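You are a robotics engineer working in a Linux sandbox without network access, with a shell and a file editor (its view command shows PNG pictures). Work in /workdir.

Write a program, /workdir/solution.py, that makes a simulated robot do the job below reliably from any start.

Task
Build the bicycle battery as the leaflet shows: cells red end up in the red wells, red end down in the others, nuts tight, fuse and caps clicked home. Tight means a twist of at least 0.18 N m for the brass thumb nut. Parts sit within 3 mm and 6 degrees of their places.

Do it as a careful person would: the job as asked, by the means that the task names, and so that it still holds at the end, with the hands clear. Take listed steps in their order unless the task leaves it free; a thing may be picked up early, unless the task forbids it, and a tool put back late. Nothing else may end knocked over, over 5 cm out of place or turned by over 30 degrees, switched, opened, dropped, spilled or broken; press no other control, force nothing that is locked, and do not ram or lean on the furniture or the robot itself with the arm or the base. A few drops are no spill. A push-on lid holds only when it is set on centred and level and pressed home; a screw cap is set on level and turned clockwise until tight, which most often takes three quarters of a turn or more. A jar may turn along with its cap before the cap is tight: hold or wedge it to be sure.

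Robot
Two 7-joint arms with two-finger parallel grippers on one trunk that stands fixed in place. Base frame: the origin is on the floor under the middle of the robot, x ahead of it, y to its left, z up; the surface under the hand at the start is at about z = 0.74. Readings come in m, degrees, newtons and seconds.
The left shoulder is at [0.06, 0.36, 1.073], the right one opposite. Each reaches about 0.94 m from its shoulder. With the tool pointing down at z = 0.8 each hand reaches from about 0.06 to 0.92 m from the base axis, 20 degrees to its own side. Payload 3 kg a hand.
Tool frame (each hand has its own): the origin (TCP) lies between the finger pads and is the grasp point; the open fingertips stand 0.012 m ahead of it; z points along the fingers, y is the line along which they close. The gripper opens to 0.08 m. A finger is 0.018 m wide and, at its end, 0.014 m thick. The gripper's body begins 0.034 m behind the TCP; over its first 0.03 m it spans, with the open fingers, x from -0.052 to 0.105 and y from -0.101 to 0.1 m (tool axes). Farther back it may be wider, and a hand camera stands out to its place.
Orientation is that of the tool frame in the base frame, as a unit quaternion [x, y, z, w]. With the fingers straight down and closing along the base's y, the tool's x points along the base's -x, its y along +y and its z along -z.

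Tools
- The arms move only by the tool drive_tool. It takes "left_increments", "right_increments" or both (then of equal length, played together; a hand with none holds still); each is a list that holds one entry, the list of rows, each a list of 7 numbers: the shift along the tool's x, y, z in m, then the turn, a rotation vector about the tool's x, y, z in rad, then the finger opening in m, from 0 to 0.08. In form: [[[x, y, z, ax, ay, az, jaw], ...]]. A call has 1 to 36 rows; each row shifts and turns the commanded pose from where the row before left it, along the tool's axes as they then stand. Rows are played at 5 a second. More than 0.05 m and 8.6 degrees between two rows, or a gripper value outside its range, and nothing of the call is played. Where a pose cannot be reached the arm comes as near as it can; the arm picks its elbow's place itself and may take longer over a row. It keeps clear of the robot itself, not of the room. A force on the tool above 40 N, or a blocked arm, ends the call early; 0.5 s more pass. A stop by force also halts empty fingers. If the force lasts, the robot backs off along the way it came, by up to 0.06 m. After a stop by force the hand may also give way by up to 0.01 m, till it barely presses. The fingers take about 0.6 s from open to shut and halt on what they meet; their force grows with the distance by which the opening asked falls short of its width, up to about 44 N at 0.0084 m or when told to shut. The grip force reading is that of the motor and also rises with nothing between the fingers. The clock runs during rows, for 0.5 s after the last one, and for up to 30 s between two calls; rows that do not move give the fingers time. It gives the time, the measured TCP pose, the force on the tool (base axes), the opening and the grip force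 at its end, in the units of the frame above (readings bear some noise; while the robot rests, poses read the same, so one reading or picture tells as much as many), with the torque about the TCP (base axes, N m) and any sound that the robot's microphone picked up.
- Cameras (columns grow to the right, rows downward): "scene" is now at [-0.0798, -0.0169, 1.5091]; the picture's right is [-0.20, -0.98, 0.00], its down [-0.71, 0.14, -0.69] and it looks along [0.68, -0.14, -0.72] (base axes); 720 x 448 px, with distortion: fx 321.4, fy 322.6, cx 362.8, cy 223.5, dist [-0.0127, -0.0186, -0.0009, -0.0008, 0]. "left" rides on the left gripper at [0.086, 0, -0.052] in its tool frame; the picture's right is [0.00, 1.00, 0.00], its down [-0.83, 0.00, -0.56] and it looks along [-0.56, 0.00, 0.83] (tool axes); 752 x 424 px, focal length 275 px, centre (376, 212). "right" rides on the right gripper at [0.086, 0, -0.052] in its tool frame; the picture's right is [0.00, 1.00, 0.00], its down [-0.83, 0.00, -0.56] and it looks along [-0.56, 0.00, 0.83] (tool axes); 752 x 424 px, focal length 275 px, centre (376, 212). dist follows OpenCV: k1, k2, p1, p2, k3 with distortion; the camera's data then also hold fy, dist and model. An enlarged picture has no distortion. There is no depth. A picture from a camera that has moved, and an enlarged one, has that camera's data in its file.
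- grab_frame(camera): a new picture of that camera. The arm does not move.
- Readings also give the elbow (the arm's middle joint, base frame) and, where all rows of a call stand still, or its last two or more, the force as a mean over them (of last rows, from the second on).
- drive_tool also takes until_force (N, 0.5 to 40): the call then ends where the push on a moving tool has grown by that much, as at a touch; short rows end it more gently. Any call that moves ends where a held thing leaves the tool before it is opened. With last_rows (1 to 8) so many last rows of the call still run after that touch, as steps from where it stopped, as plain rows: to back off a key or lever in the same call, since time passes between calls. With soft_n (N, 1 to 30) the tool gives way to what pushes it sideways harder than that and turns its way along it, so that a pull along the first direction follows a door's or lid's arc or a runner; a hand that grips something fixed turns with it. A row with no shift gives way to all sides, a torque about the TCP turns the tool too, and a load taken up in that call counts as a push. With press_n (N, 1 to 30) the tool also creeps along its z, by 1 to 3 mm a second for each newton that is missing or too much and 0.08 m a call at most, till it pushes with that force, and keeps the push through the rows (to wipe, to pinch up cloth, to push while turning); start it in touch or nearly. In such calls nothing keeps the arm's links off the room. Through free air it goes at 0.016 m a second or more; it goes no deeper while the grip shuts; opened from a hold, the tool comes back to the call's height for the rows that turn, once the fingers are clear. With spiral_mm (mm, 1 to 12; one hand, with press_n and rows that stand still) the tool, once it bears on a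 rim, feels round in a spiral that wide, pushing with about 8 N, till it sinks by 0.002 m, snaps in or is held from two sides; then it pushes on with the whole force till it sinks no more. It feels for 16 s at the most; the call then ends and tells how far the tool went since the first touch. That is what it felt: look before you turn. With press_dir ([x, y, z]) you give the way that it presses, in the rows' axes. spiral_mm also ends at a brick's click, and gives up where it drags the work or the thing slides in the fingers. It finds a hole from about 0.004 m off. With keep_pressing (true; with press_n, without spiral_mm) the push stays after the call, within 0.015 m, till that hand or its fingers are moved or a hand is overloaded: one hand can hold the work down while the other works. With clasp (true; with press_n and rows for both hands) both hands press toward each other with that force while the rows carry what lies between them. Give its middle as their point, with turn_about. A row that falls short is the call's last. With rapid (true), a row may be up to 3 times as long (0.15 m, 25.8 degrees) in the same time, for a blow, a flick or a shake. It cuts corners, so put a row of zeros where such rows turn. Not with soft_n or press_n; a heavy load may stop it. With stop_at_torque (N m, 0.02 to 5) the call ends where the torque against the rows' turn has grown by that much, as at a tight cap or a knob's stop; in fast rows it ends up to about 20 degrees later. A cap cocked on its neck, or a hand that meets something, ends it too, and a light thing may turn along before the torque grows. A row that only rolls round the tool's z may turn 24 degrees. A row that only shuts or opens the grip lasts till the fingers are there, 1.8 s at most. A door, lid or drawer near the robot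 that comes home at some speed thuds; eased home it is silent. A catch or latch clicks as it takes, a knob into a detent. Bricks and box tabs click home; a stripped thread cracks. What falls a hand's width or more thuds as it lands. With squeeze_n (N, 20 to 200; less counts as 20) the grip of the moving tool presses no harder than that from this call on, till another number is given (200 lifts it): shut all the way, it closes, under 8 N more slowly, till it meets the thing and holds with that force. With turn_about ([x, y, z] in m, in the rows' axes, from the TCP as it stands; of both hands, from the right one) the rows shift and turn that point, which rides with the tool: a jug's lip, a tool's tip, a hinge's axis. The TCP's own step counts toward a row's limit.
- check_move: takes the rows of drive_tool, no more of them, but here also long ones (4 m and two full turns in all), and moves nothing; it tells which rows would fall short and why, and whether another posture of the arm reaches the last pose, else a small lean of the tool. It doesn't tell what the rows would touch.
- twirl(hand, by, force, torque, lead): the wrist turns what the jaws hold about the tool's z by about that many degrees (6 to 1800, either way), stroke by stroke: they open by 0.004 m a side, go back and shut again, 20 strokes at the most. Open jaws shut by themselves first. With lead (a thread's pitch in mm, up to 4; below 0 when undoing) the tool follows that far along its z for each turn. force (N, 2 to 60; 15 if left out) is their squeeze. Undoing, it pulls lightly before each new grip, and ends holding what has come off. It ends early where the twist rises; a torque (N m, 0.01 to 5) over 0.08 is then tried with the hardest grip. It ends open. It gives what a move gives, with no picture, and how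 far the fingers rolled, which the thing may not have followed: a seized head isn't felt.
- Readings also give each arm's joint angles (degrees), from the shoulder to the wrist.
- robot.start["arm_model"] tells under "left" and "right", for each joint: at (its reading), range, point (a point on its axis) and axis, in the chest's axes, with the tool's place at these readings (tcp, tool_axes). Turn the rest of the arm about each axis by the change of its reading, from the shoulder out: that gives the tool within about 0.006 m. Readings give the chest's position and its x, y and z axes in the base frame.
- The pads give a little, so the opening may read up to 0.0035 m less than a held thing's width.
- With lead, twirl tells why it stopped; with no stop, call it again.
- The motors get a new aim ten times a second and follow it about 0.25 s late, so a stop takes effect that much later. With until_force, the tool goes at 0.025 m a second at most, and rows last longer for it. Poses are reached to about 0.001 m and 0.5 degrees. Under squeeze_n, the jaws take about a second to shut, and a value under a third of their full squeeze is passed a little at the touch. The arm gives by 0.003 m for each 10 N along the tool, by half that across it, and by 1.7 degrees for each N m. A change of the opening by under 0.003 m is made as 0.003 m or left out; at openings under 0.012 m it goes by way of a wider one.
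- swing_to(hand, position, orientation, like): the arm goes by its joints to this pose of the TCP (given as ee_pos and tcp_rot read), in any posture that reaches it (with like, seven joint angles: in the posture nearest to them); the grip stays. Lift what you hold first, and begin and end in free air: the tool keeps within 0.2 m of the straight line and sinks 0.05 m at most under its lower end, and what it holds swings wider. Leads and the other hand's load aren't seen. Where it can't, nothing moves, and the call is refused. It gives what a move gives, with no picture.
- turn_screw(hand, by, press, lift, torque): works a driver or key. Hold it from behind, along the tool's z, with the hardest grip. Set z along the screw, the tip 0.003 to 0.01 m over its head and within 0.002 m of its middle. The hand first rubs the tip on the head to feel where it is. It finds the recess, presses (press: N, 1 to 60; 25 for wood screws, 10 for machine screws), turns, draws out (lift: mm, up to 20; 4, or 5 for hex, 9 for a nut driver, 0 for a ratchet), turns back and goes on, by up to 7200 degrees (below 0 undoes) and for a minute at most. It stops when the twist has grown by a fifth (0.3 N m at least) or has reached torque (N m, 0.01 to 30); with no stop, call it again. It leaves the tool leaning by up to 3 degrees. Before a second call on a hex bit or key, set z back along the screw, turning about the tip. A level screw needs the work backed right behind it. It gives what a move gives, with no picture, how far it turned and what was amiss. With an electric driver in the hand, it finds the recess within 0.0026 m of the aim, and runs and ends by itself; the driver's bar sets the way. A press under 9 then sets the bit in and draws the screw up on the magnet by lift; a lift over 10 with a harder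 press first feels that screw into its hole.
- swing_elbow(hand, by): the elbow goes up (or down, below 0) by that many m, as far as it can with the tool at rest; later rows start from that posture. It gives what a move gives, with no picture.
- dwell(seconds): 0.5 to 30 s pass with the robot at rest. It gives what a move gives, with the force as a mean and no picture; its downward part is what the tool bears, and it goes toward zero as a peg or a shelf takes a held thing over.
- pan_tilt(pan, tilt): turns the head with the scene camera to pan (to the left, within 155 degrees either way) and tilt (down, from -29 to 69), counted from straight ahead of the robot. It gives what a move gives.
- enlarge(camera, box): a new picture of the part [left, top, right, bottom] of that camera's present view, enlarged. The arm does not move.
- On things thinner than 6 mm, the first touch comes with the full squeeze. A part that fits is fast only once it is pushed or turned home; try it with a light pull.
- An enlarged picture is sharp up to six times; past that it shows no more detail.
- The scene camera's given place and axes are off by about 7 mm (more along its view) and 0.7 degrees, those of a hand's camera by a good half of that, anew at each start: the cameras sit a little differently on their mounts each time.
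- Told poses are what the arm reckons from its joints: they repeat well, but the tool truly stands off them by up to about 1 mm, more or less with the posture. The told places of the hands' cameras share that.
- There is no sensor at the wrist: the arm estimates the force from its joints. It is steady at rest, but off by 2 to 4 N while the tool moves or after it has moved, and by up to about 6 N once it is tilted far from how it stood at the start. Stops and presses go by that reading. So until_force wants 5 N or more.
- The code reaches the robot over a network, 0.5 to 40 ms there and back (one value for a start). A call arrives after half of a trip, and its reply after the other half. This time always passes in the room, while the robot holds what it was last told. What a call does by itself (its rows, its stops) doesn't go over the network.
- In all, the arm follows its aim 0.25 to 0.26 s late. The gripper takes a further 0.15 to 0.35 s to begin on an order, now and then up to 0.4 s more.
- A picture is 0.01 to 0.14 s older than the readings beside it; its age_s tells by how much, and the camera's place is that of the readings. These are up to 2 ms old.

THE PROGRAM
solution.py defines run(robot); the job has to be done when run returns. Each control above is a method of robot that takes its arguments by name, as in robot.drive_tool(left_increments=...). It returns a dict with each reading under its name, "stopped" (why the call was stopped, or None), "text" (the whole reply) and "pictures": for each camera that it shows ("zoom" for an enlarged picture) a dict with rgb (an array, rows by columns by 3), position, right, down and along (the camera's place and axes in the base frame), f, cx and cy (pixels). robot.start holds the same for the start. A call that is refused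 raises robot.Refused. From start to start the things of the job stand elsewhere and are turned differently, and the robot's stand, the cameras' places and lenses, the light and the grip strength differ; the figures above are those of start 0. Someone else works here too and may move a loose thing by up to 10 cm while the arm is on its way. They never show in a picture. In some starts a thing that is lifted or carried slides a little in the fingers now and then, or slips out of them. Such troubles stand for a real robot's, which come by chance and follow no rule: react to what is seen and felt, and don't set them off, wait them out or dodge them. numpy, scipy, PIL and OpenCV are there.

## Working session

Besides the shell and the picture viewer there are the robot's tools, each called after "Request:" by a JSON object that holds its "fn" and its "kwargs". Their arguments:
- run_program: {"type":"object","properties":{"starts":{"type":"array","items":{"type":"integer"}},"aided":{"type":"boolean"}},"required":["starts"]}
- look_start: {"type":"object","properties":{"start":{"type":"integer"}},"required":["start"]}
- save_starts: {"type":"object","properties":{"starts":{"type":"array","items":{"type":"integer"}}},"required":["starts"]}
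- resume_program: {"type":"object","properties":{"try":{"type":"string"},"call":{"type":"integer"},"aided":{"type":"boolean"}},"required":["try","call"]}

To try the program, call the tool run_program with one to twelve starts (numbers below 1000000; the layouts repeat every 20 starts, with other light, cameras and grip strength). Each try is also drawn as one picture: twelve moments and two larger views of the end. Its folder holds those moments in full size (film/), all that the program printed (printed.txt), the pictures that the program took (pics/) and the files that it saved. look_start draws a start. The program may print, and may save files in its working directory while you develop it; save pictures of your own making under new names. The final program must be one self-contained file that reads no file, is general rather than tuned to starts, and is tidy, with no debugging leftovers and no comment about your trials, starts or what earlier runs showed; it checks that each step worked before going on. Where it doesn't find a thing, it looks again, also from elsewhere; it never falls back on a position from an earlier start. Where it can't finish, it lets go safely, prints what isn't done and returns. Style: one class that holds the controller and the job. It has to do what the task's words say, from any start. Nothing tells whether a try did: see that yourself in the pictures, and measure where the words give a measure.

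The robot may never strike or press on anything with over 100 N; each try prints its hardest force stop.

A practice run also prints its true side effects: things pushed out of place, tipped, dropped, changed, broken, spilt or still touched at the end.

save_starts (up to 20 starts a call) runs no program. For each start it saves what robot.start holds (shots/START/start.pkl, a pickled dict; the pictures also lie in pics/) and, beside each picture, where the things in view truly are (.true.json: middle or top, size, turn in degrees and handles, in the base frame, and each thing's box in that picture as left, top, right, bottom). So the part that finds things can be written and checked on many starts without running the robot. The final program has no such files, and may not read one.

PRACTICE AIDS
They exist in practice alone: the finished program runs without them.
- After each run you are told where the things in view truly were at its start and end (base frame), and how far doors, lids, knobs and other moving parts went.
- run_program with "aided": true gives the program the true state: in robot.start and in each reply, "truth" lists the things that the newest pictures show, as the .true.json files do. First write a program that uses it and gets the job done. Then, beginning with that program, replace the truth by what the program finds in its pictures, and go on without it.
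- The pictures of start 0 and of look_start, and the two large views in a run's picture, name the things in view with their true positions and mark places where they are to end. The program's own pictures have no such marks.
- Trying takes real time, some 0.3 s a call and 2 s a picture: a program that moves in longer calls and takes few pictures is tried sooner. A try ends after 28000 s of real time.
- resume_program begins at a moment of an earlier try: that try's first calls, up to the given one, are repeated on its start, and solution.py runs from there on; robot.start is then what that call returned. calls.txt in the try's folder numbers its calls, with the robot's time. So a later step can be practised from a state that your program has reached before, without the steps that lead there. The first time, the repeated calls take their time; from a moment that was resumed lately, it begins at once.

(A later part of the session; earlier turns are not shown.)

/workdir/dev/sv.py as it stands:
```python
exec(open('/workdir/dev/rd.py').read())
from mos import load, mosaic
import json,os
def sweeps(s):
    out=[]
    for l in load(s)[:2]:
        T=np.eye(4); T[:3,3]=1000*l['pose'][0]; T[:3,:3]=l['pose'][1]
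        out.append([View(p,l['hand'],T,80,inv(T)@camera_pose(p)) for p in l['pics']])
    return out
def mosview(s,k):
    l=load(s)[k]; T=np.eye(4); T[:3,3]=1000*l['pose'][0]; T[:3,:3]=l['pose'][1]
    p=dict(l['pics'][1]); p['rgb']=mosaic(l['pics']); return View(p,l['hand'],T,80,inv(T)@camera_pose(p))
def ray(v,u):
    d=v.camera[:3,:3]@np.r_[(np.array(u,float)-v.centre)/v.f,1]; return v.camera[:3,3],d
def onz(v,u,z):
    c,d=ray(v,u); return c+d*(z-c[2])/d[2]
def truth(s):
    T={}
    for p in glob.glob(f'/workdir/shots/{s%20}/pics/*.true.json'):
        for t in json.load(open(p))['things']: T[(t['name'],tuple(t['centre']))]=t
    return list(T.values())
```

```bash
cd /workdir && awk '/DONE board/{p=1} p' runs/046_start143/log.txt | cut -c1-900 | head -40; cat src/d_arm.py
```

```text
[515s c328] DONE board 14 base [683.6  64.5] -107.2
[525s c345] identify 7s missing {} base (array([684.35,  62.62]), -107.1)
      lea61(860,28) cov88(663,-175) cap93(482,112) nut92(394,255) nut92(429,188) cap88(358,-50) fus86(344,-177)
      >> ['left hand out of reach, approached as far as the arm can: row 26 (row 26: the arm would meet the other arm; short by 0.008 m and 2.0 degrees)']
      play c347 travel left ok=False {} z=919.9 err=[ 1.24 33.54 20.05] rot=[ 5.76 -2.16 -6.25] F=[2.9, 0.3, 1.4] T=[-0.23, 0.38, -0.07] jaw=31.1/0N None
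fuse: the left arm didn't get there
[552s c364] identify 7s missing {} base (array([683.78,  62.79]), -107.2)
      lea61(859,28) cov88(663,-175) cap96(482,113) nut94(394,255) nut89(429,188) cap89(358,-53) fus88(343,-176)
[566s c367]    swing left [-1.2, -42.2, -21.8, 122.7, -14.4, 97.3, 10.7] -> [-35.3, -37.8, -0.9, 123.3, -0.3, 94.5, -6.0]
      >> ['left hand out of reach, approached as far as the arm can: row 26 (row 26: the arm would meet the other arm; short by 0.013 m and 3.0 degrees)']
      play c368 travel left ok=False {} z=919.1 err=[-1.76 38.15 19.25] rot=[ 6.74 -2.6  -6.38] F=[3.4, 0.8, 0.8] T=[-0.18, 0.32, 0.05] jaw=30.4/0N None
fuse: the left arm didn't get there
[576s c370]    swing left [30.7, 34.3, 48.1, 108.5, -62.0, 84.6, -35.9] -> [79.5, 21.5, -7.9, 110.6, -39.0, 70.3, -49.3]
[583s c380]    swing left [41.4, 24.4, -37.6, 60.0, 19.9, 127.5, 10.8] -> [14.8, 20.9, 1.5, 60.7, 8.5, 125.2, 19.3]
[589s c389] identify 8s missing {} base (array([684.83,  62.68]), -107.1)
      lea63(860,28) cov88(662,-176) cap95(483,112) nut94(395,255) cap91(359,-53) nut88(430,188) fus85(344,-176)
      >> ['left hand out of reach, approached as far as the arm can: row 26 (row 26: the arm would meet the other arm; short by 0.014 m and 3.0 degrees)']
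      play c391 travel left ok=False {} z=919.1 err=[-0.83 39.02 19.25] rot=[ 6.89 -2.22 -6.98] F=[2.8, -0.2, 0.5] T=[-0.19, 0.19, 0.01] jaw=30.8/0N None
fuse: the left arm didn't get there
[616s c408] identify 7s missing {} base (array([683.38,  62.8 ]), -107.2)
      lea62(859,28) cov87(662,-176) nut93(394,255) cap93(358,-50) cap92(482,113) nut90(429,188) fus86(343,-176)
[631s c411]    swing left [-0.3, -42.5, -22.1, 122.6, -14.8, 97.4, 10.9] -> [-35.0, -37.9, -1.0, 123.2, -0.5, 94.7, -6.0]
      >> ['left hand out of reach, approached as far as the arm can: row 26 (row 26: the arm would meet the other arm; short by 0.013 m and 3.0 degrees)']
      play c412 travel left ok=False {} z=918.4 err=[ 0.83 38.48 18.55] rot=[ 6.83 -2.18 -6.73] F=[2.8, 0.5, 0.9] T=[-0.28, 0.18, -0.05] jaw=31.1/0N None
fuse: the left arm didn't get there
[641s c414]    swing left [31.0, 34.7, 47.7, 107.9, -62.1, 85.2, -35.3] -> [79.1, 21.9, -7.5, 109.9, -39.3, 70.9, -48.7]
[648s c424]    swing left [40.9, 24.1, -36.7, 60.3, 19.3, 127.4, 11.2] -> [15.0, 20.5, 1.2, 61.3, 8.6, 125.1, 19.8]
[654s c433] identify 7s missing {} base (array([683.58,  62.79]), -107.1)
      lea60(859,28) cov88(662,-176) cap96(482,113) cap96(358,-50) nut94(394,255) fus89(343,-177) nut88(429,188)
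      >> ['left hand out of reach, approached as far as the arm can: row 26 (row 26: the arm would meet the other arm; short by 0.017 m and 4.0 degrees)']
      play c435 travel left ok=False {} z=922.5 err=[ 0.08 41.65 22.65] rot=[ 7.09 -2.54 -7.62] F=[3.4, 1.6, -2.4] T=[-0.03, 0.13, -0.07] jaw=32.2/0N None
fuse: the left arm didn't get there
[682s c452] identify 7s missing {} base (array([684.56,  63.42]), -107.1)
      lea64(859,28) cov87(663,-175) cap95(483,113) nut92(395,255) cap90(358,-50) nut89(430,189) fus85(344,-175)
[697s c455]    swing left [0.8, -42.3, -22.6, 121.9, -15.5, 97.9, 11.5] -> [-35.3, -37.5, -0.6, 122.5, -0.8, 95.0, -6.0]
      >> ['left hand out of reach, approached as far as the arm can: row 26 (row 26: the arm would meet the other arm; short by 0.013 m and 3.0 degrees)']
      play c456 travel left ok=False {} z=919.5 err=[ 1.55 37.97 19.65] rot=[ 6.68 -2.24 -6.88] F=[2.4, 1.8, -1.9] T=[-0.11, 0.04, -0.1] jaw=31.1/0N None
fuse: the left arm didn't get there
[707s c458]    swing left [30.5, 34.6, 48.0, 108.1, -62.4, 85.0, -35.4] -> [79.6, 22.1, -8.4, 109.8, -38.8, 70.8, -49.2]
[714s c468]    swing left [41.9, 23.5, -37.9, 61.6, 19.6, 126.6, 10.6] -> [14.6, 20.1, 1.5, 62.1, 8.7, 124.6, 19.0]
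# -------------------------------------------------------------------------------------- the arms


class Arm:
    """The kinematics of one arm, from the robot's own model of it."""

    def __init__(self, model, chest):
        self.rest = np.array(model["at"], float)
        self.limits = np.array(model["range"], float)
        self.points = carry(chest, 1000 * np.array(model["point"]))
        self.axes = np.array(model["axis"]) @ chest[:3, :3].T
        self.axes /= np.linalg.norm(self.axes, axis=1, keepdims=True)
        self.tool = pose(1000 * np.array(model["tcp"]))
        self.tool[:3, :3] = Rotation.from_matrix(np.array(model["tool_axes"]).T).as_matrix()
        self.tool = chest @ self.tool
        self.shoulder = self.points[0]
        self.senses = np.sign(self.axes[[0, 6], 2])

    def forward(self, joints):
        """For rows of joint angles: the tool's poses and the joints' points and axes."""
        turn, shift = np.tile(np.eye(3), (len(joints), 1, 1)), np.zeros((len(joints), 3))
        points, axes = [], []
        for point, axis, angle in zip(self.points, self.axes, (joints - self.rest).T):
            points.append(turn @ point + shift)
            axes.append(turn @ axis)
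            turn = turn @ Rotation.from_rotvec(angle[:, None] * axis, degrees=True).as_matrix()
            shift = points[-1] - turn @ point
        tools = np.tile(np.eye(4), (len(joints), 1, 1))
        tools[:, :3, :3], tools[:, :3, 3] = turn, shift
        return tools @ self.tool, np.stack(points, 1), np.stack(axes, 1)

    def bearing(self, tcp):
        return math.degrees(math.atan2(tcp[1, 3] - self.shoulder[1], tcp[0, 3] - self.shoulder[0]))

    def heading(self, tcp):
        """The tool's yaw, counted the way that the wrist can turn to it."""
        middle = self.bearing(tcp) + self.senses[1] * self.limits[6].mean()
        return middle + wrap(yaw_of(tcp) - middle)

    def rolls(self, joints):
        """By how many degrees the wrist can still roll anticlockwise (below 0) and clockwise."""
        return np.sort(self.senses[1] * (joints[6] - self.limits[6]))

    def solve(self, goals):
        """Easy postures for the goals, and by how many degrees each keeps off the joints' limits."""
        goals = np.array(goals)
        joints = np.array([[self.senses[0] * self.bearing(g), 25, 0, 105, 0, 45,
                            self.senses[1] * (self.heading(g) - self.bearing(g))] for g in goals])
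        low, high = self.limits[:, 0].copy(), self.limits[:, 1]
        low[3] = 28
        for ease in [0.3] * 24 + [0] * 6:
            tools, points, axes = self.forward(joints)
            turn = Rotation.from_matrix(goals[:, :3, :3] @ tools[:, :3, :3].transpose(0, 2, 1)).as_rotvec()
            miss = np.c_[(goals - tools)[:, :3, 3] / 300, turn]
            slope = np.concatenate([np.cross(axes, tools[:, None, :3, 3] - points) / 300, axes], 2)
            wish = np.maximum(low + 35 - joints, 0) - np.maximum(joints - high + 35, 0)
            wish = ease * np.radians(2 * wish - joints * (0, 0, 1, 0, 0.5, 0, 0))
            pull = np.linalg.solve(slope.transpose(0, 2, 1) @ slope + 0.003 * np.eye(6),
                                   (miss - np.einsum("nj,njk->nk", wish, slope))[..., None])
            step = np.degrees(wish + (slope @ pull)[..., 0])
            joints += step / np.maximum(np.abs(step).max(1, keepdims=True) / 20, 1)
            joints = np.clip(joints, low, high)
        room = np.minimum(joints - low, high - joints).min(1)
        return joints, np.where(np.linalg.norm(miss, axis=1) < 0.004, room, -1.0)

    def drawn_in(self, tcp):
        """The same attitude of the tool, at a distance from the shoulder at which the arm moves freely."""
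        out = tcp[:2, 3] - self.shoulder[:2]
        return at(*(out * (560 / norm(out) - 1))) @ tcp

    def path(self, start, goal, step, turn=8.4):
        """Poses from start to goal, a row apart."""
        first, last = self.heading(start), self.heading(goal)
        leaning = at(yaw=-first) @ start
        lean = twist(inv(leaning) @ at(yaw=-last) @ goal)[3:]
        shift = goal[:3, 3] - start[:3, 3]
        count = max(1, math.ceil(max(norm(shift) / step, (abs(last - first) + norm(lean)) / turn)))
        poses = []
        for share in np.arange(1, count + 1) / count:
            poses.append(at(yaw=first + share * (last - first)) @ leaning @ pose(turn=share * lean))
            poses[-1][:3, 3] = start[:3, 3] + share * shift
        return poses
```

```bash
cd /workdir && awk '/DONE board/{p=1} p' runs/046_start135/log.txt | cut -c1-330 | head -110
```

```text
[564s c358] DONE board 14 base [673.87  43.49] 154.7
[579s c370]    swing right [0.1, -43.4, -22.3, 123.1, -15.2, 97.6, 11.9] -> [-35.2, -38.6, -1.0, 123.7, -0.4, 94.6, -5.7]
[582s c378] identify 7s missing {} base (array([672.61,  42.08]), 154.6)
      lea59(914,105) cov58(771,-299) cap96(504,39) cap95(490,-116) nut94(519,112) fus92(488,-29) nut90(608,195)
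      fit#226 inspect v155 s=0.88 n=90 d=[ 0.94 -0.18 -1.06] r=[ 3.37 -1.28 -3.89]
      fit#227 look_closely v155 s=0.88 n=90 d=[ 0.05 -0.02 -0.04] r=[ 0.13 -0.05 -0.01]
      play c382 lower right ok=True {'until_force': 10} z=795.8 err=[ 0.7  -1.14  0.38] rot=[0.16 0.14 0.1 ] F=[-0.1, 0.3, 1.9] T=[-0.02, -0.21, 0.13] jaw=30.6/0N None
      fit#228 inspect v156 s=0.69 n=243 d=[-0.34 -0.01  0.26] r=[-0.64 -0.12 -0.14]
      fit#229 inspect v156 s=0.69 n=244 d=[-0.11  0.02 -0.01] r=[-0.36 -0.02  0.  ]
      fit#230 inspect v156 s=0.44 n=201 d=[ 1.89  0.07 -1.24] r=[2.86 0.84 0.24]
      fit#231 inspect v156 s=0.70 n=248 d=[ 5.02 -1.13 -0.3 ] r=[16.76 -0.17 -0.23]
      fit#232 inspect v156 s=0.63 n=245 d=[-0.85 -2.88  0.76] r=[ 0.53 -9.07  0.17]
      fit#233 inspect v156 s=0.62 n=243 d=[0.4  2.9  0.72] r=[ 0.59  8.82 -0.01]
      fit#234 look_closely v156 s=0.58 n=154 d=[-0.41  0.09  0.25] r=[-0.33  0.05 -0.02]
      play c384 lower right ok=True {'until_force': 7} z=771.2 err=[0.02 0.08 0.81] rot=[ 0.05 -0.5  -0.04] F=[-0.7, 0.3, 0.8] T=[-0.03, -0.27, -0.04] jaw=30.6/0N None
[600s c384] GRASP fuse right at [488.41 -29.26 760.31] tilt 2 slant 2 grip [ 0.  0. 20.] q [ 14.  33.  21. 126. -34.  24.  74.]
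      play c385 grasp right ok=True {'squeeze_n': 40} z=771.2 err=[0. 0. 0.] rot=[0. 0. 0.] F=[-0.7, 0.2, 1.0] T=[-0.02, -0.27, -0.02] jaw=18.2/28N None
      fit#235 grasp v157 s=0.38 n=110 d=[ 1.06  0.2  -0.05] r=[-0.05  0.05  1.54]
[604s c387] INSERT fuse [0. 0.] cost 0.6 lift 0.0 slant 0 held [ 0.16 -0.    3.69]
      fit#236 measure_load v158 s=0.85 n=109 d=[0.07 0.02 0.11] r=[-0.06 -0.02  0.01]
      fit#237 locate_battery v159 s=0.86 n=800 d=[1.57 1.22 0.03] r=[-0.    0.01  0.4 ]
      fit#238 locate_battery v159 s=0.95 n=316 d=[ 0.1   0.12 -0.03] r=[-0.01  0.01  0.05]
      play c391 lower right ok=True {'until_force': 10} z=861.5 err=[-0.36  0.32 -0.08] rot=[ 0.31  0.23 -0.23] F=[0.7, -1.2, 1.6] T=[0.06, -0.05, -0.09] jaw=18.2/28N None
      fit#239 locate_battery v160 s=0.84 n=695 d=[-0.21 -0.17  0.02] r=[-0.03 -0.   -0.08]
      fit#240 locate_battery v160 s=0.88 n=235 d=[0.1  0.09 0.05] r=[-0.    0.01  0.06]
      fit#241 plug_in v161 s=0.78 n=143 d=[-0.   -0.03  0.17] r=[ 0.  0. -0.]
      play c399 plug_in right ok=False {'until_force': 18} z=853.2 err=[ 0.65  1.44 18.22] rot=[ 0.39 -0.53  0.21] F=[0.7, 0.4, 0.5] T=[0.09, -0.05, -0.06] jaw=18.2/28N stopped in row 11 (right hand): the force on the tool changed by as much as was asked; the
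      fit#242 find_on_seat v162 s=0.52 n=85 d=[ 0.18 -0.01  1.4 ] r=[ 0.08 -0.01  0.07]
      fit#243 find_on_seat v162 s=0.90 n=107 d=[0.63 0.47 2.4 ] r=[0.37 0.6  0.17]
[625s c404]    swing right [7.7, 50.0, 35.9, 78.1, -30.7, 61.2, -17.0] -> [33.6, 40.2, -0.4, 77.7, 0.4, 61.6, -32.1]
      fit#244 locate_battery v163 s=0.87 n=791 d=[-0.02 -0.13 -0.03] r=[ 0.03 -0.01  0.06]
      fit#245 locate_battery v163 s=0.85 n=311 d=[0.06 0.06 0.  ] r=[-0.  0. -0.]
      play c407 press right ok=False {'until_force': 24} z=862.2 err=[ 2.18  4.75 25.8 ] rot=[ 0.36 -0.99  0.19] F=[0.0, -1.1, 3.7] T=[0.21, -0.27, -0.13] jaw=0.0/21N stopped in row 29 (right hand): the force on the tool changed by as much as was asked; the
      fit#246 find_on_seat v164 s=0.49 n=85 d=[0.3  0.55 2.42] r=[0.11 0.05 0.11]
      fit#247 find_on_seat v164 s=0.52 n=89 d=[ 0.34  0.42 -0.75] r=[0.08 0.16 0.1 ]
      fit#248 find_on_seat v164 s=0.25 n=114 d=[ 0.76 -1.35  1.29] r=[ 2.04 -2.79  2.39]
      fit#249 find_on_seat v164 s=0.98 n=97 d=[ 1.44  0.21 -0.57] r=[11.99 12.38 -1.12]
      fit#250 find_on_seat v164 s=0.99 n=96 d=[-0.29  1.03 -0.62] r=[ 12.1  -11.1    0.96]
      fit#251 find_on_seat v164 s=0.23 n=109 d=[-0.53 -0.05 -0.01] r=[4.13 1.13 2.23]
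      fit#252 locate_battery v165 s=0.89 n=785 d=[-0.27  0.03 -0.31] r=[-0.09  0.01  0.04]
      fit#253 locate_battery v165 s=0.87 n=311 d=[-0.1  -0.26  0.19] r=[-0.    0.   -0.06]
      play c412 lower right ok=True {'until_force': 10} z=852.3 err=[ 0.02 -0.16 -0.1 ] rot=[ 0.04  0.16 -0.25] F=[0.0, -1.4, -0.4] T=[0.06, -0.19, -0.2] jaw=40.0/0N None
[639s c412] GRASP fuse right at [673.58  42.76 845.2 ] tilt 0 slant 0 grip [ 0.  0. 20.] q [ 33.  48.   1.  79.  -1.  53. -32.]
      play c413 grasp right ok=True {'squeeze_n': 40} z=852.4 err=[ 0.  -0.1  0.1] rot=[-0.26 -0.44 -0.1 ] F=[0.3, -1.3, -0.2] T=[0.14, -0.09, -0.17] jaw=18.2/28N None
      fit#254 grasp v166 s=0.87 n=87 d=[-0.07 -0.53  0.88] r=[-3.66 -0.5   0.18]
[642s c415] TOOK BACK fuse 14 base [673.68  43.02] 155.1
[642s c415] INSERT fuse [0. 0.] cost 1.3 lift 1.4 slant 4 held [-1.    0.02 -0.83]
      fit#255 measure_load v167 s=0.83 n=108 d=[-0.   -0.01 -0.01] r=[-0.03  0.03 -0.01]
      fit#256 locate_battery v168 s=0.58 n=805 d=[ 0.12 -0.21  0.02] r=[-0.03  0.01 -0.04]
      fit#257 locate_battery v168 s=0.36 n=313 d=[-0.08  0.66  0.11] r=[-0.   -0.01 -0.51]
      play c419 lower right ok=True {'until_force': 10} z=857.2 err=[0.48 0.38 0.09] rot=[ 0.14  0.11 -0.22] F=[-1.0, -1.6, -1.3] T=[0.19, -0.21, 0.05] jaw=18.2/28N None
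      fit#258 locate_battery v169 s=0.68 n=702 d=[ 0.09  0.39 -0.26] r=[-0.05  0.01 -0.06]
      fit#259 locate_battery v169 s=0.31 n=234 d=[-0.19 -0.14 -0.  ] r=[-0.01  0.   -0.17]
      fit#260 plug_in v170 s=0.23 n=126 d=[-0.09 -0.28 -0.18] r=[-0. -0.  0.]
      play c427 plug_in right ok=False {'until_force': 18} z=851.3 err=[ 0.78  0.17 20.79] rot=[ 0.17 -0.97 -0.03] F=[-0.1, -0.3, -0.2] T=[0.13, -0.27, 0.03] jaw=18.2/28N stopped in row 10 (right hand): the force on the tool changed by as much as was asked; the
      fit#261 plug_in v171 s=0.71 n=101 d=[-0.38  0.56  1.34] r=[-0.    0.   -0.01]
      play c432 plug_in right ok=False {'until_force': 18} z=851.4 err=[ 0.38  0.22 20.89] rot=[ 0.18 -0.15 -0.19] F=[0.2, -2.3, 2.0] T=[0.13, -0.26, 0.07] jaw=18.2/28N stopped in row 7 (right hand): the force on the tool changed by as much as was asked; the 
      fit#262 plug_in v172 s=0.67 n=101 d=[-0.68  0.75  1.32] r=[-0. -0.  0.]
      play c437 plug_in right ok=False {'until_force': 18} z=851.1 err=[ 0.24  0.63 20.59] rot=[ 0.09 -0.21  0.07] F=[2.9, -1.9, 1.5] T=[0.24, 0.01, -0.24] jaw=18.2/28N stopped in row 9 (right hand): the force on the tool changed by as much as was asked; the 
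      fit#263 plug_in v173 s=0.55 n=104 d=[-0.42  0.45  0.9 ] r=[-0.   -0.    0.01]
      play c444 plug_in right ok=False {'until_force': 18} z=850.9 err=[ 0.45  0.74 20.39] rot=[ 0.31 -0.34 -0.03] F=[2.1, -2.8, 0.0] T=[0.44, -0.06, -0.11] jaw=18.2/28N stopped in row 8 (right hand): the force on the tool changed by as much as was asked; the 
      fit#264 plug_in v174 s=0.38 n=122 d=[-0.54 -0.48 -0.06] r=[ 0. -0. -0.]
      play c451 plug_in right ok=False {'until_force': 18} z=851.2 err=[ 0.53  0.97 20.69] rot=[ 0.27 -0.5  -0.03] F=[1.9, 2.3, 0.0] T=[-0.01, -0.19, -0.01] jaw=18.2/28N stopped in row 9 (right hand): the force on the tool changed by as much as was asked; the 
      fit#265 find_on_seat v175 s=0.28 n=60 d=[-0.03  0.1  -2.03] r=[ 0.01  0.   -0.  ]
      fit#266 find_on_seat v175 s=0.53 n=92 d=[0.17 0.58 0.2 ] r=[ 0.13 -0.12 -0.05]
      fit#267 find_on_seat v175 s=0.17 n=105 d=[1.36 0.39 0.37] r=[ 0.1   1.42 -0.41]
      fit#268 find_on_seat v175 s=0.84 n=97 d=[ 1.32  0.87 -0.11] r=[ 8.4  11.44 -0.9 ]
      fit#269 find_on_seat v175 s=0.55 n=96 d=[-0.15  1.14 -1.67] r=[  3.42 -10.36  -2.16]
      fit#270 find_on_seat v175 s=0.21 n=110 d=[-0.54  0.95  0.43] r=[-0.12 -0.15 -0.81]
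      fit#271 locate_battery v176 s=0.90 n=791 d=[-1.08 -0.41 -0.16] r=[-0.03 -0.02  0.22]
      fit#272 locate_battery v176 s=0.84 n=311 d=[ 0.05 -0.06  0.05] r=[-0.   -0.   -0.03]
      play c457 press right ok=False {'until_force': 24} z=858.0 err=[ 2.44  5.07 21.6 ] rot=[ 0.2  -0.96  0.05] F=[0.9, -0.6, 1.5] T=[0.0, -0.06, -0.05] jaw=0.0/20N stopped in row 30 (right hand): the force on the tool changed by as much as was asked; the
      fit#273 find_on_seat v177 s=0.44 n=59 d=[ 0.59 -0.38 -2.64] r=[-0.03 -0.28 -0.13]
      fit#274 find_on_seat v177 s=0.40 n=107 d=[-0.52  0.17  2.3 ] r=[ 0.18 -0.    0.03]
      fit#275 find_on_seat v177 s=0.19 n=101 d=[ 0.4  -0.36 -0.35] r=[ 0.51  1.57 -0.18]
      fit#276 find_on_seat v177 s=0.32 n=111 d=[0.96 0.27 0.6 ] r=[-1.77  6.23 -1.21]
      fit#277 find_on_seat v177 s=0.30 n=104 d=[ 0.2  -0.74 -0.47] r=[0.9  3.02 5.03]
      fit#278 find_on_seat v177 s=0.23 n=103 d=[-0.21 -0.29 -0.65] r=[-0.69 -1.69 -0.09]
fuse: it is not on its seat
[707s c477] identify 8s missing {} base (array([671.06,  40.94]), 154.9)
      lea57(910,93) cov51(767,-301) nut99(519,112) cap98(503,38) cap97(490,-115) nut91(608,195) fus47(708,113)
      fit#279 locate_battery v192 s=0.92 n=788 d=[ 2.02  1.81 -0.41] r=[-0.07  0.    0.3 ]
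      fit#280 locate_battery v192 s=0.94 n=310 d=[ 0.05 -0.15  0.11] r=[-0.01  0.01 -0.03]
      fit#281 find_on_seat v193 s=0.32 n=87 d=[ 0.48 -0.22  0.51] r=[ 0.09 -0.11 -0.03]
      fit#282 find_on_seat v193 s=0.27 n=135 d=[ 0.42 -0.38  2.37] r=[ 0.01 -0.1  -0.  ]
      fit#283 find_on_seat v193 s=0.18 n=103 d=[0.89 1.27 0.64] r=[-6.31  0.02  2.03]
      fit#284 find_on_seat v193 s=0.32 n=104 d=[0.08 0.81 0.24] r=[-4.18  2.49 -0.22]
      fit#285 find_on_seat v193 s=0.42 n=104 d=[-1.5   1.83  0.1 ] r=[-1.47 -3.37 -6.95]
      fit#286 find_on_seat v193 s=0.25 n=101 d=[-0.89 -0.34 -0.46] r=[ 1.97 -7.71  1.21]
      fit#287 inspect v194 s=0.00 n=114 d=[ 0. -0. -0.] r=[ 0.  0. -0.]
      fit#288 inspect v194 s=0.00 n=116 d=[0. 0. 0.] r=[ 0.  0. -0.]
      fit#289 inspect v194 s=0.00 n=120 d=[0. 0. 0.] r=[ 0.  0. -0.]
      fit#290 inspect v194 s=0.00 n=116 d=[0. 0. 0.] r=[ 0.  0. -0.]
      fit#291 inspect v194 s=0.00 n=112 d=[0. 0. 0.] r=[ 0.  0. -0.]
      fit#292 inspect v194 s=0.00 n=112 d=[-0.  0.  0.] r=[ 0.  0. -0.]
      fit#293 inspect v194 s=0.00 n=112 d=[-0.  0.  0.] r=[ 0.  0. -0.]
      fit#294 inspect v194 s=0.00 n=119 d=[0. 0. 0.] r=[ 0.  0. -0.]
      fit#295 inspect v194 s=0.00 n=119 d=[ 0. -0.  0.] r=[ 0.  0. -0.]
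      fit#296 inspect v194 s=0.00 n=124 d=[ 0. -0.  0.] r=[ 0.  0. -0.]
      fit#297 inspect v194 s=0.00 n=119 d=[ 0. -0.  0.] r=[ 0.  0. -0.]
      fit#298 inspect v194 s=0.00 n=118 d=[0. 0. 0.] r=[ 0.  0. -0.]
      fit#299 inspect v194 s=0.00 n=111 d=[0. 0. 0.] r=[ 0.  0. -0.]
      fit#300 inspect v194 s=0.00 n=109 d=[0. 0. 0.] r=[ 0.  0. -0.]
      fit#301 inspect v194 s=0.00 n=110 d=[0. 0. 0.] r=[ 0.  0. -0.]
      fit#302 inspect v194 s=0.00 n=112 d=[0. 0. 0.] r=[0. 0. 0.]
      fit#303 inspect v194 s=0.00 n=110 d=[ 0. -0.  0.] r=[ 0.  0. -0.]
      fit#304 inspect v194 s=0.00 n=110 d=[ 0. -0.  0.] r=[ 0.  0. -0.]
      fit#305 inspect v194 s=0.00 n=111 d=[ 0. -0.  0.] r=[ 0.  0. -0.]
      fit#306 inspect v194 s=0.00 n=114 d=[ 0. -0. -0.] r=[ 0.  0. -0.]
      fit#307 inspect v194 s=0.00 n=135 d=[ 0. -0.  0.] r=[-0.  0. -0.]
```

```bash
cd /workdir && python3 dev/lg.py 046_start135 235 241 243 v164 v166 260 261 v175 v177
```

```text
(no output)
```

View /workdir/v/a.png

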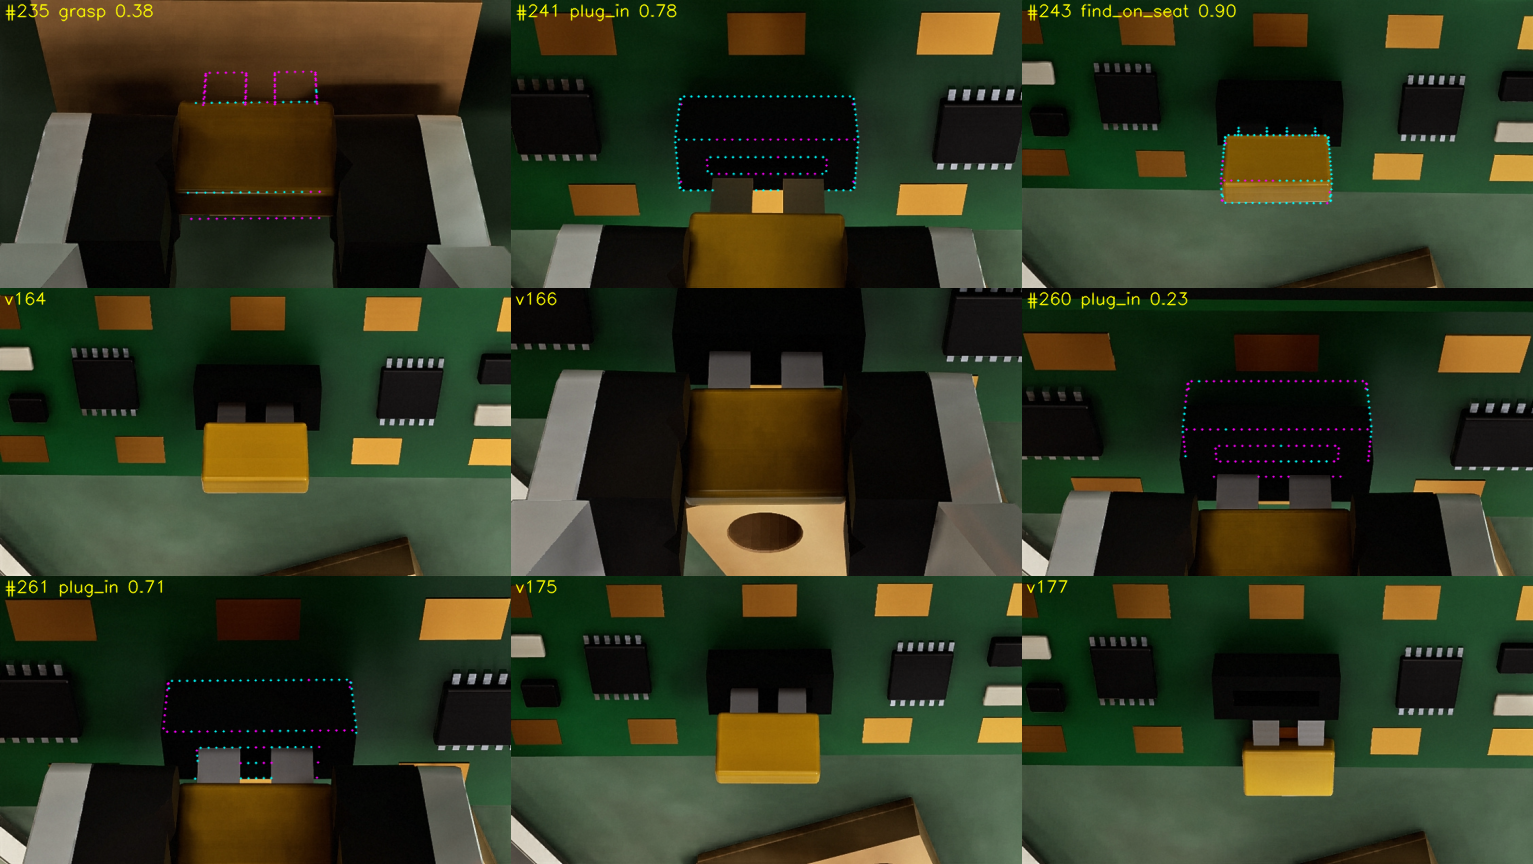

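```bash
cd /workdir && sed -n 1,66p src/c_parts.py; sed -n 94,135p src/c_parts.py
```

```text
# ------------------------------------------------------------------------------------- the hand

HANDS = {"left": 1, "right": -1}
ENDS = (-1, 1)
EYE = (86, 0, -52)  # the camera's place in the tool frame


def fingers(jaw, margin=0.0):
    """The two fingers in the tool frame."""
    return [box(width + 2 * margin, thick + 2 * margin, low, high + margin, y=side * (jaw + thick) / 2)
            for side in ENDS for width, thick, low, high in ((18, 14, -8, 12), (21, 26, -40, -8))]


def hand_points(jaw):
    """Points on the fingers, the gripper's body, its camera and the wrist, with a little room."""
    points = [(x, side * (jaw / 2 + y), z) for side in ENDS for x in (-8, 0, 8)
              for y, z in ((0, 13), (6, 13), (12, 13), (14, 6), (0, 0), (17, -4), (22, -12), (26, -24))]
    points += grid(range(-24, 25, 8), np.linspace(-100, 100, 26), [-30])
    points += grid(range(-52, -30, 7), range(-48, 49, 8), [-41])
    points += grid(range(56, 106, 7), range(-24, 25, 8), [-43]) + grid([110], range(-24, 25, 8), (-55, -70))
    points += grid((-32, 32), np.linspace(-100, 100, 26), [-50]) + grid((-24, 0, 24), (-104, 104), (-50, -80))
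    points += ring(62, -75, 32) + ring(65, -130, 24) + ring(130, -200, 32)
    return np.array(points, float)


# ------------------------------------------------------------------------------------- the parts

TABLE, TRAY_TOP, WOOD_TOP = 740.0, 745.5, 757.0
PITCH, STUD_X, POST_X, THREAD = 25.0, 74.0, 21.0, 1.25
WELLS = [(PITCH * (a - 2), PITCH * (b - 0.5), (a + b) % 2 == 0) for a in range(5) for b in range(2)]

SHAPE = {
    "leaflet": [box(431, 322, -2, 0, y=161)],
    "base": [box(176, 59, 0, 7.8), box(169.3, 52.7, 7.8, 30)]
            + [rod(3.95, 30, 120.8, e * STUD_X) for e in ENDS] + [rod(3.05, 122, 122, e * STUD_X) for e in ENDS]
            + [rod(11.8 if red else 11.45, 30, 30, x, y) for x, y, red in WELLS],
    "red cell": [rod(10.5, 0.8, 68.4), rod(8.45, -0.1, -0.1), rod(5.3, 69.3, 69.3)],
    "blue cell": [rod(10.5, 1.6, 69.2), rod(5.3, 0.7, 0.7), rod(8.45, 70, 70)],
    "spacer": [rod(8, 0, 36), rod(4.5, 0, 0), rod(4.5, 36, 36)],
    "holder": [box(169.3, 52.6, 0, 12)] + [rod(5.2, 12, 12, e * STUD_X) for e in ENDS]
              + [rod(11.7, 12, 12, x, y) for x, y, _ in WELLS],
    "board": [box(166, 48, 0, 8), box(24, 10, 8, 16), box(16, 3.3, 16, 16)]
             + [rod(4.5, 8, 8, e * STUD_X) for e in ENDS]
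             + [box(10.3, 7.4, 8.2, 8.2, PITCH * k, e * 16.5) for k in range(-2, 3) for e in ENDS],
    "fuse": [box(18.9, 5.2, 6.6, 19)] + [box(5.4, 0.8, 0, 6.6, e * 4.6) for e in ENDS],
    "cover": [box(176, 59.6, 0, 107)] + [rod(4.4, 107, 107, e * STUD_X) for e in ENDS]
             + [rod(r, low, high, e * POST_X) for e in ENDS
                for r, low, high in ((6.35, 107, 113), (5.6, 114, 114), (2.6, 114, 114))],
    "nut": [rod(12.1, 0.8, 11.3), rod(11.43, 12, 12), rod(4.24, 12, 12)],
    "cap": [rod(9.8, 0, 13.2), rod(9, 14, 14)],
}

# The leaflet's steps: each part with its seat in the base's frame. A "red cell" is one that is to
# stand red end up, a "blue cell" one that is to stand red end down.
STEPS = ([("red cell", at(x, y, 8)) for x, y, red in WELLS if red]
         + [("blue cell", at(x, y, 8)) for x, y, red in WELLS if not red]
         + [("spacer", at(e * STUD_X, 0, 30)) for e in ENDS]
         + [("holder", at(z=66)), ("board", at(z=78)), ("fuse", at(z=87.4)), ("cover", at(z=8))]
         + [("nut", at(e * STUD_X, 0, 115)) for e in ENDS]
         + [("cap", at(e * POST_X, 0, 115)) for e in ENDS])
SITS_ON = {"fuse": "board", "cap": "cover"}

# How a part is handled. height: the grasp point over its underside; play: the room around it in
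# the open jaws; slack: how much higher it may be taken; entry: how far over its seat it first
# meets the battery; drop: how far over its seat it may be let go; lean: how far the tool may lean
# at the seat; aside: how far it is held to the side so that the camera sees the battery; push: the
def grips(kind):
    """The ways to hold a part, well off the camera: the tool's pose in the part's frame, the jaws' width, a cost."""
    body, height = SHAPE[kind][0], HANDLING[kind].height
    middle, result = (body.low + body.high) / 2, []
    if body.round or kind == "fuse":
        for lean in (0, 20, -20, 45, -45, 90, -90, 135, -135):
            z = middle + (height - middle) * max(0, math.cos(math.radians(lean)))
            result.append(Grip(at(z=z) @ downward(90, lean), 2 * body.half_x, 1 + min(abs(lean), 30) / 5))
    if body.round:
        for end in ENDS:
            result.append(Grip(at(z=middle) @ pose(turn=(90 * end, 0, 0)), body.high - body.low + 1.5, 12))
    elif kind == "fuse":
        for turn, lean, face in product((0, 22, -22, 68, -68, 90), (70, 90, 110), ENDS):
            tool = at(z=10) @ pose(turn=(0, turn, 0)) @ downward(90, face * lean)
            result.append(Grip(tool, 19 if turn in (0, 90) else 24, 8 if turn == 0 else 10 if turn == 90 else 14))
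        result += grips_across(body, height, [0], [0], cost=5)
    elif kind == "cover":
        result += grips_across(body, height, (0, 45, -45), [0])
        # On its side it is taken by both posts, between the fingers' corners.
        result += [Grip(at(z=109) @ downward(90, 73 * e) @ at(9 * e, 0, -9), 54.7, 0) for e in ENDS]
    elif kind == "holder":
        result += grips_across(body, height, (0, 25, -25, 50, -50, 70, -70), (0, 11, -11, 22, -22))
    else:
        result += grips_across(SHAPE[kind][1], height, [0], [0])
        result += [Grip(at(z=1.5, yaw=90) @ tool, 24, cost + 3) for tool, _, cost in result]
        result += grips_across(body, 13, (0, 35, -35, 68, -68), (0, 11, -11), cost=10)
    eyes = np.abs([carry(grip.tool, EYE) - (0, 0, middle) for grip in result])
    gaps = np.maximum(eyes - (body.half_x, body.half_y, body.high - middle), 0)
    return [grip for grip, gap in zip(result, gaps) if norm(gap) > 30]


def grips_across(block, height, shifts, rolls, cost=0):
    """Grips across a block's width: shifted along it, leaning, and rolled about its length."""
    result = []
    for shift, lean, roll in product(shifts, (0, 12, -12, 24, -24, 36, -36, 48, -48), rolls):
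        deeper = block.half_y * abs(math.sin(math.radians(roll))) - 8 * abs(math.sin(math.radians(lean)))
        tool = at(shift, 0, height - deeper) @ pose(turn=(roll, 0, 0)) @ downward(0, lean)
        result.append(Grip(tool, 2 * block.half_y, cost + abs(shift) / 12 + abs(lean) / 5 + abs(roll) / 1.5))
    return result


# --------------------------------------------------------------------------- how the things look
```

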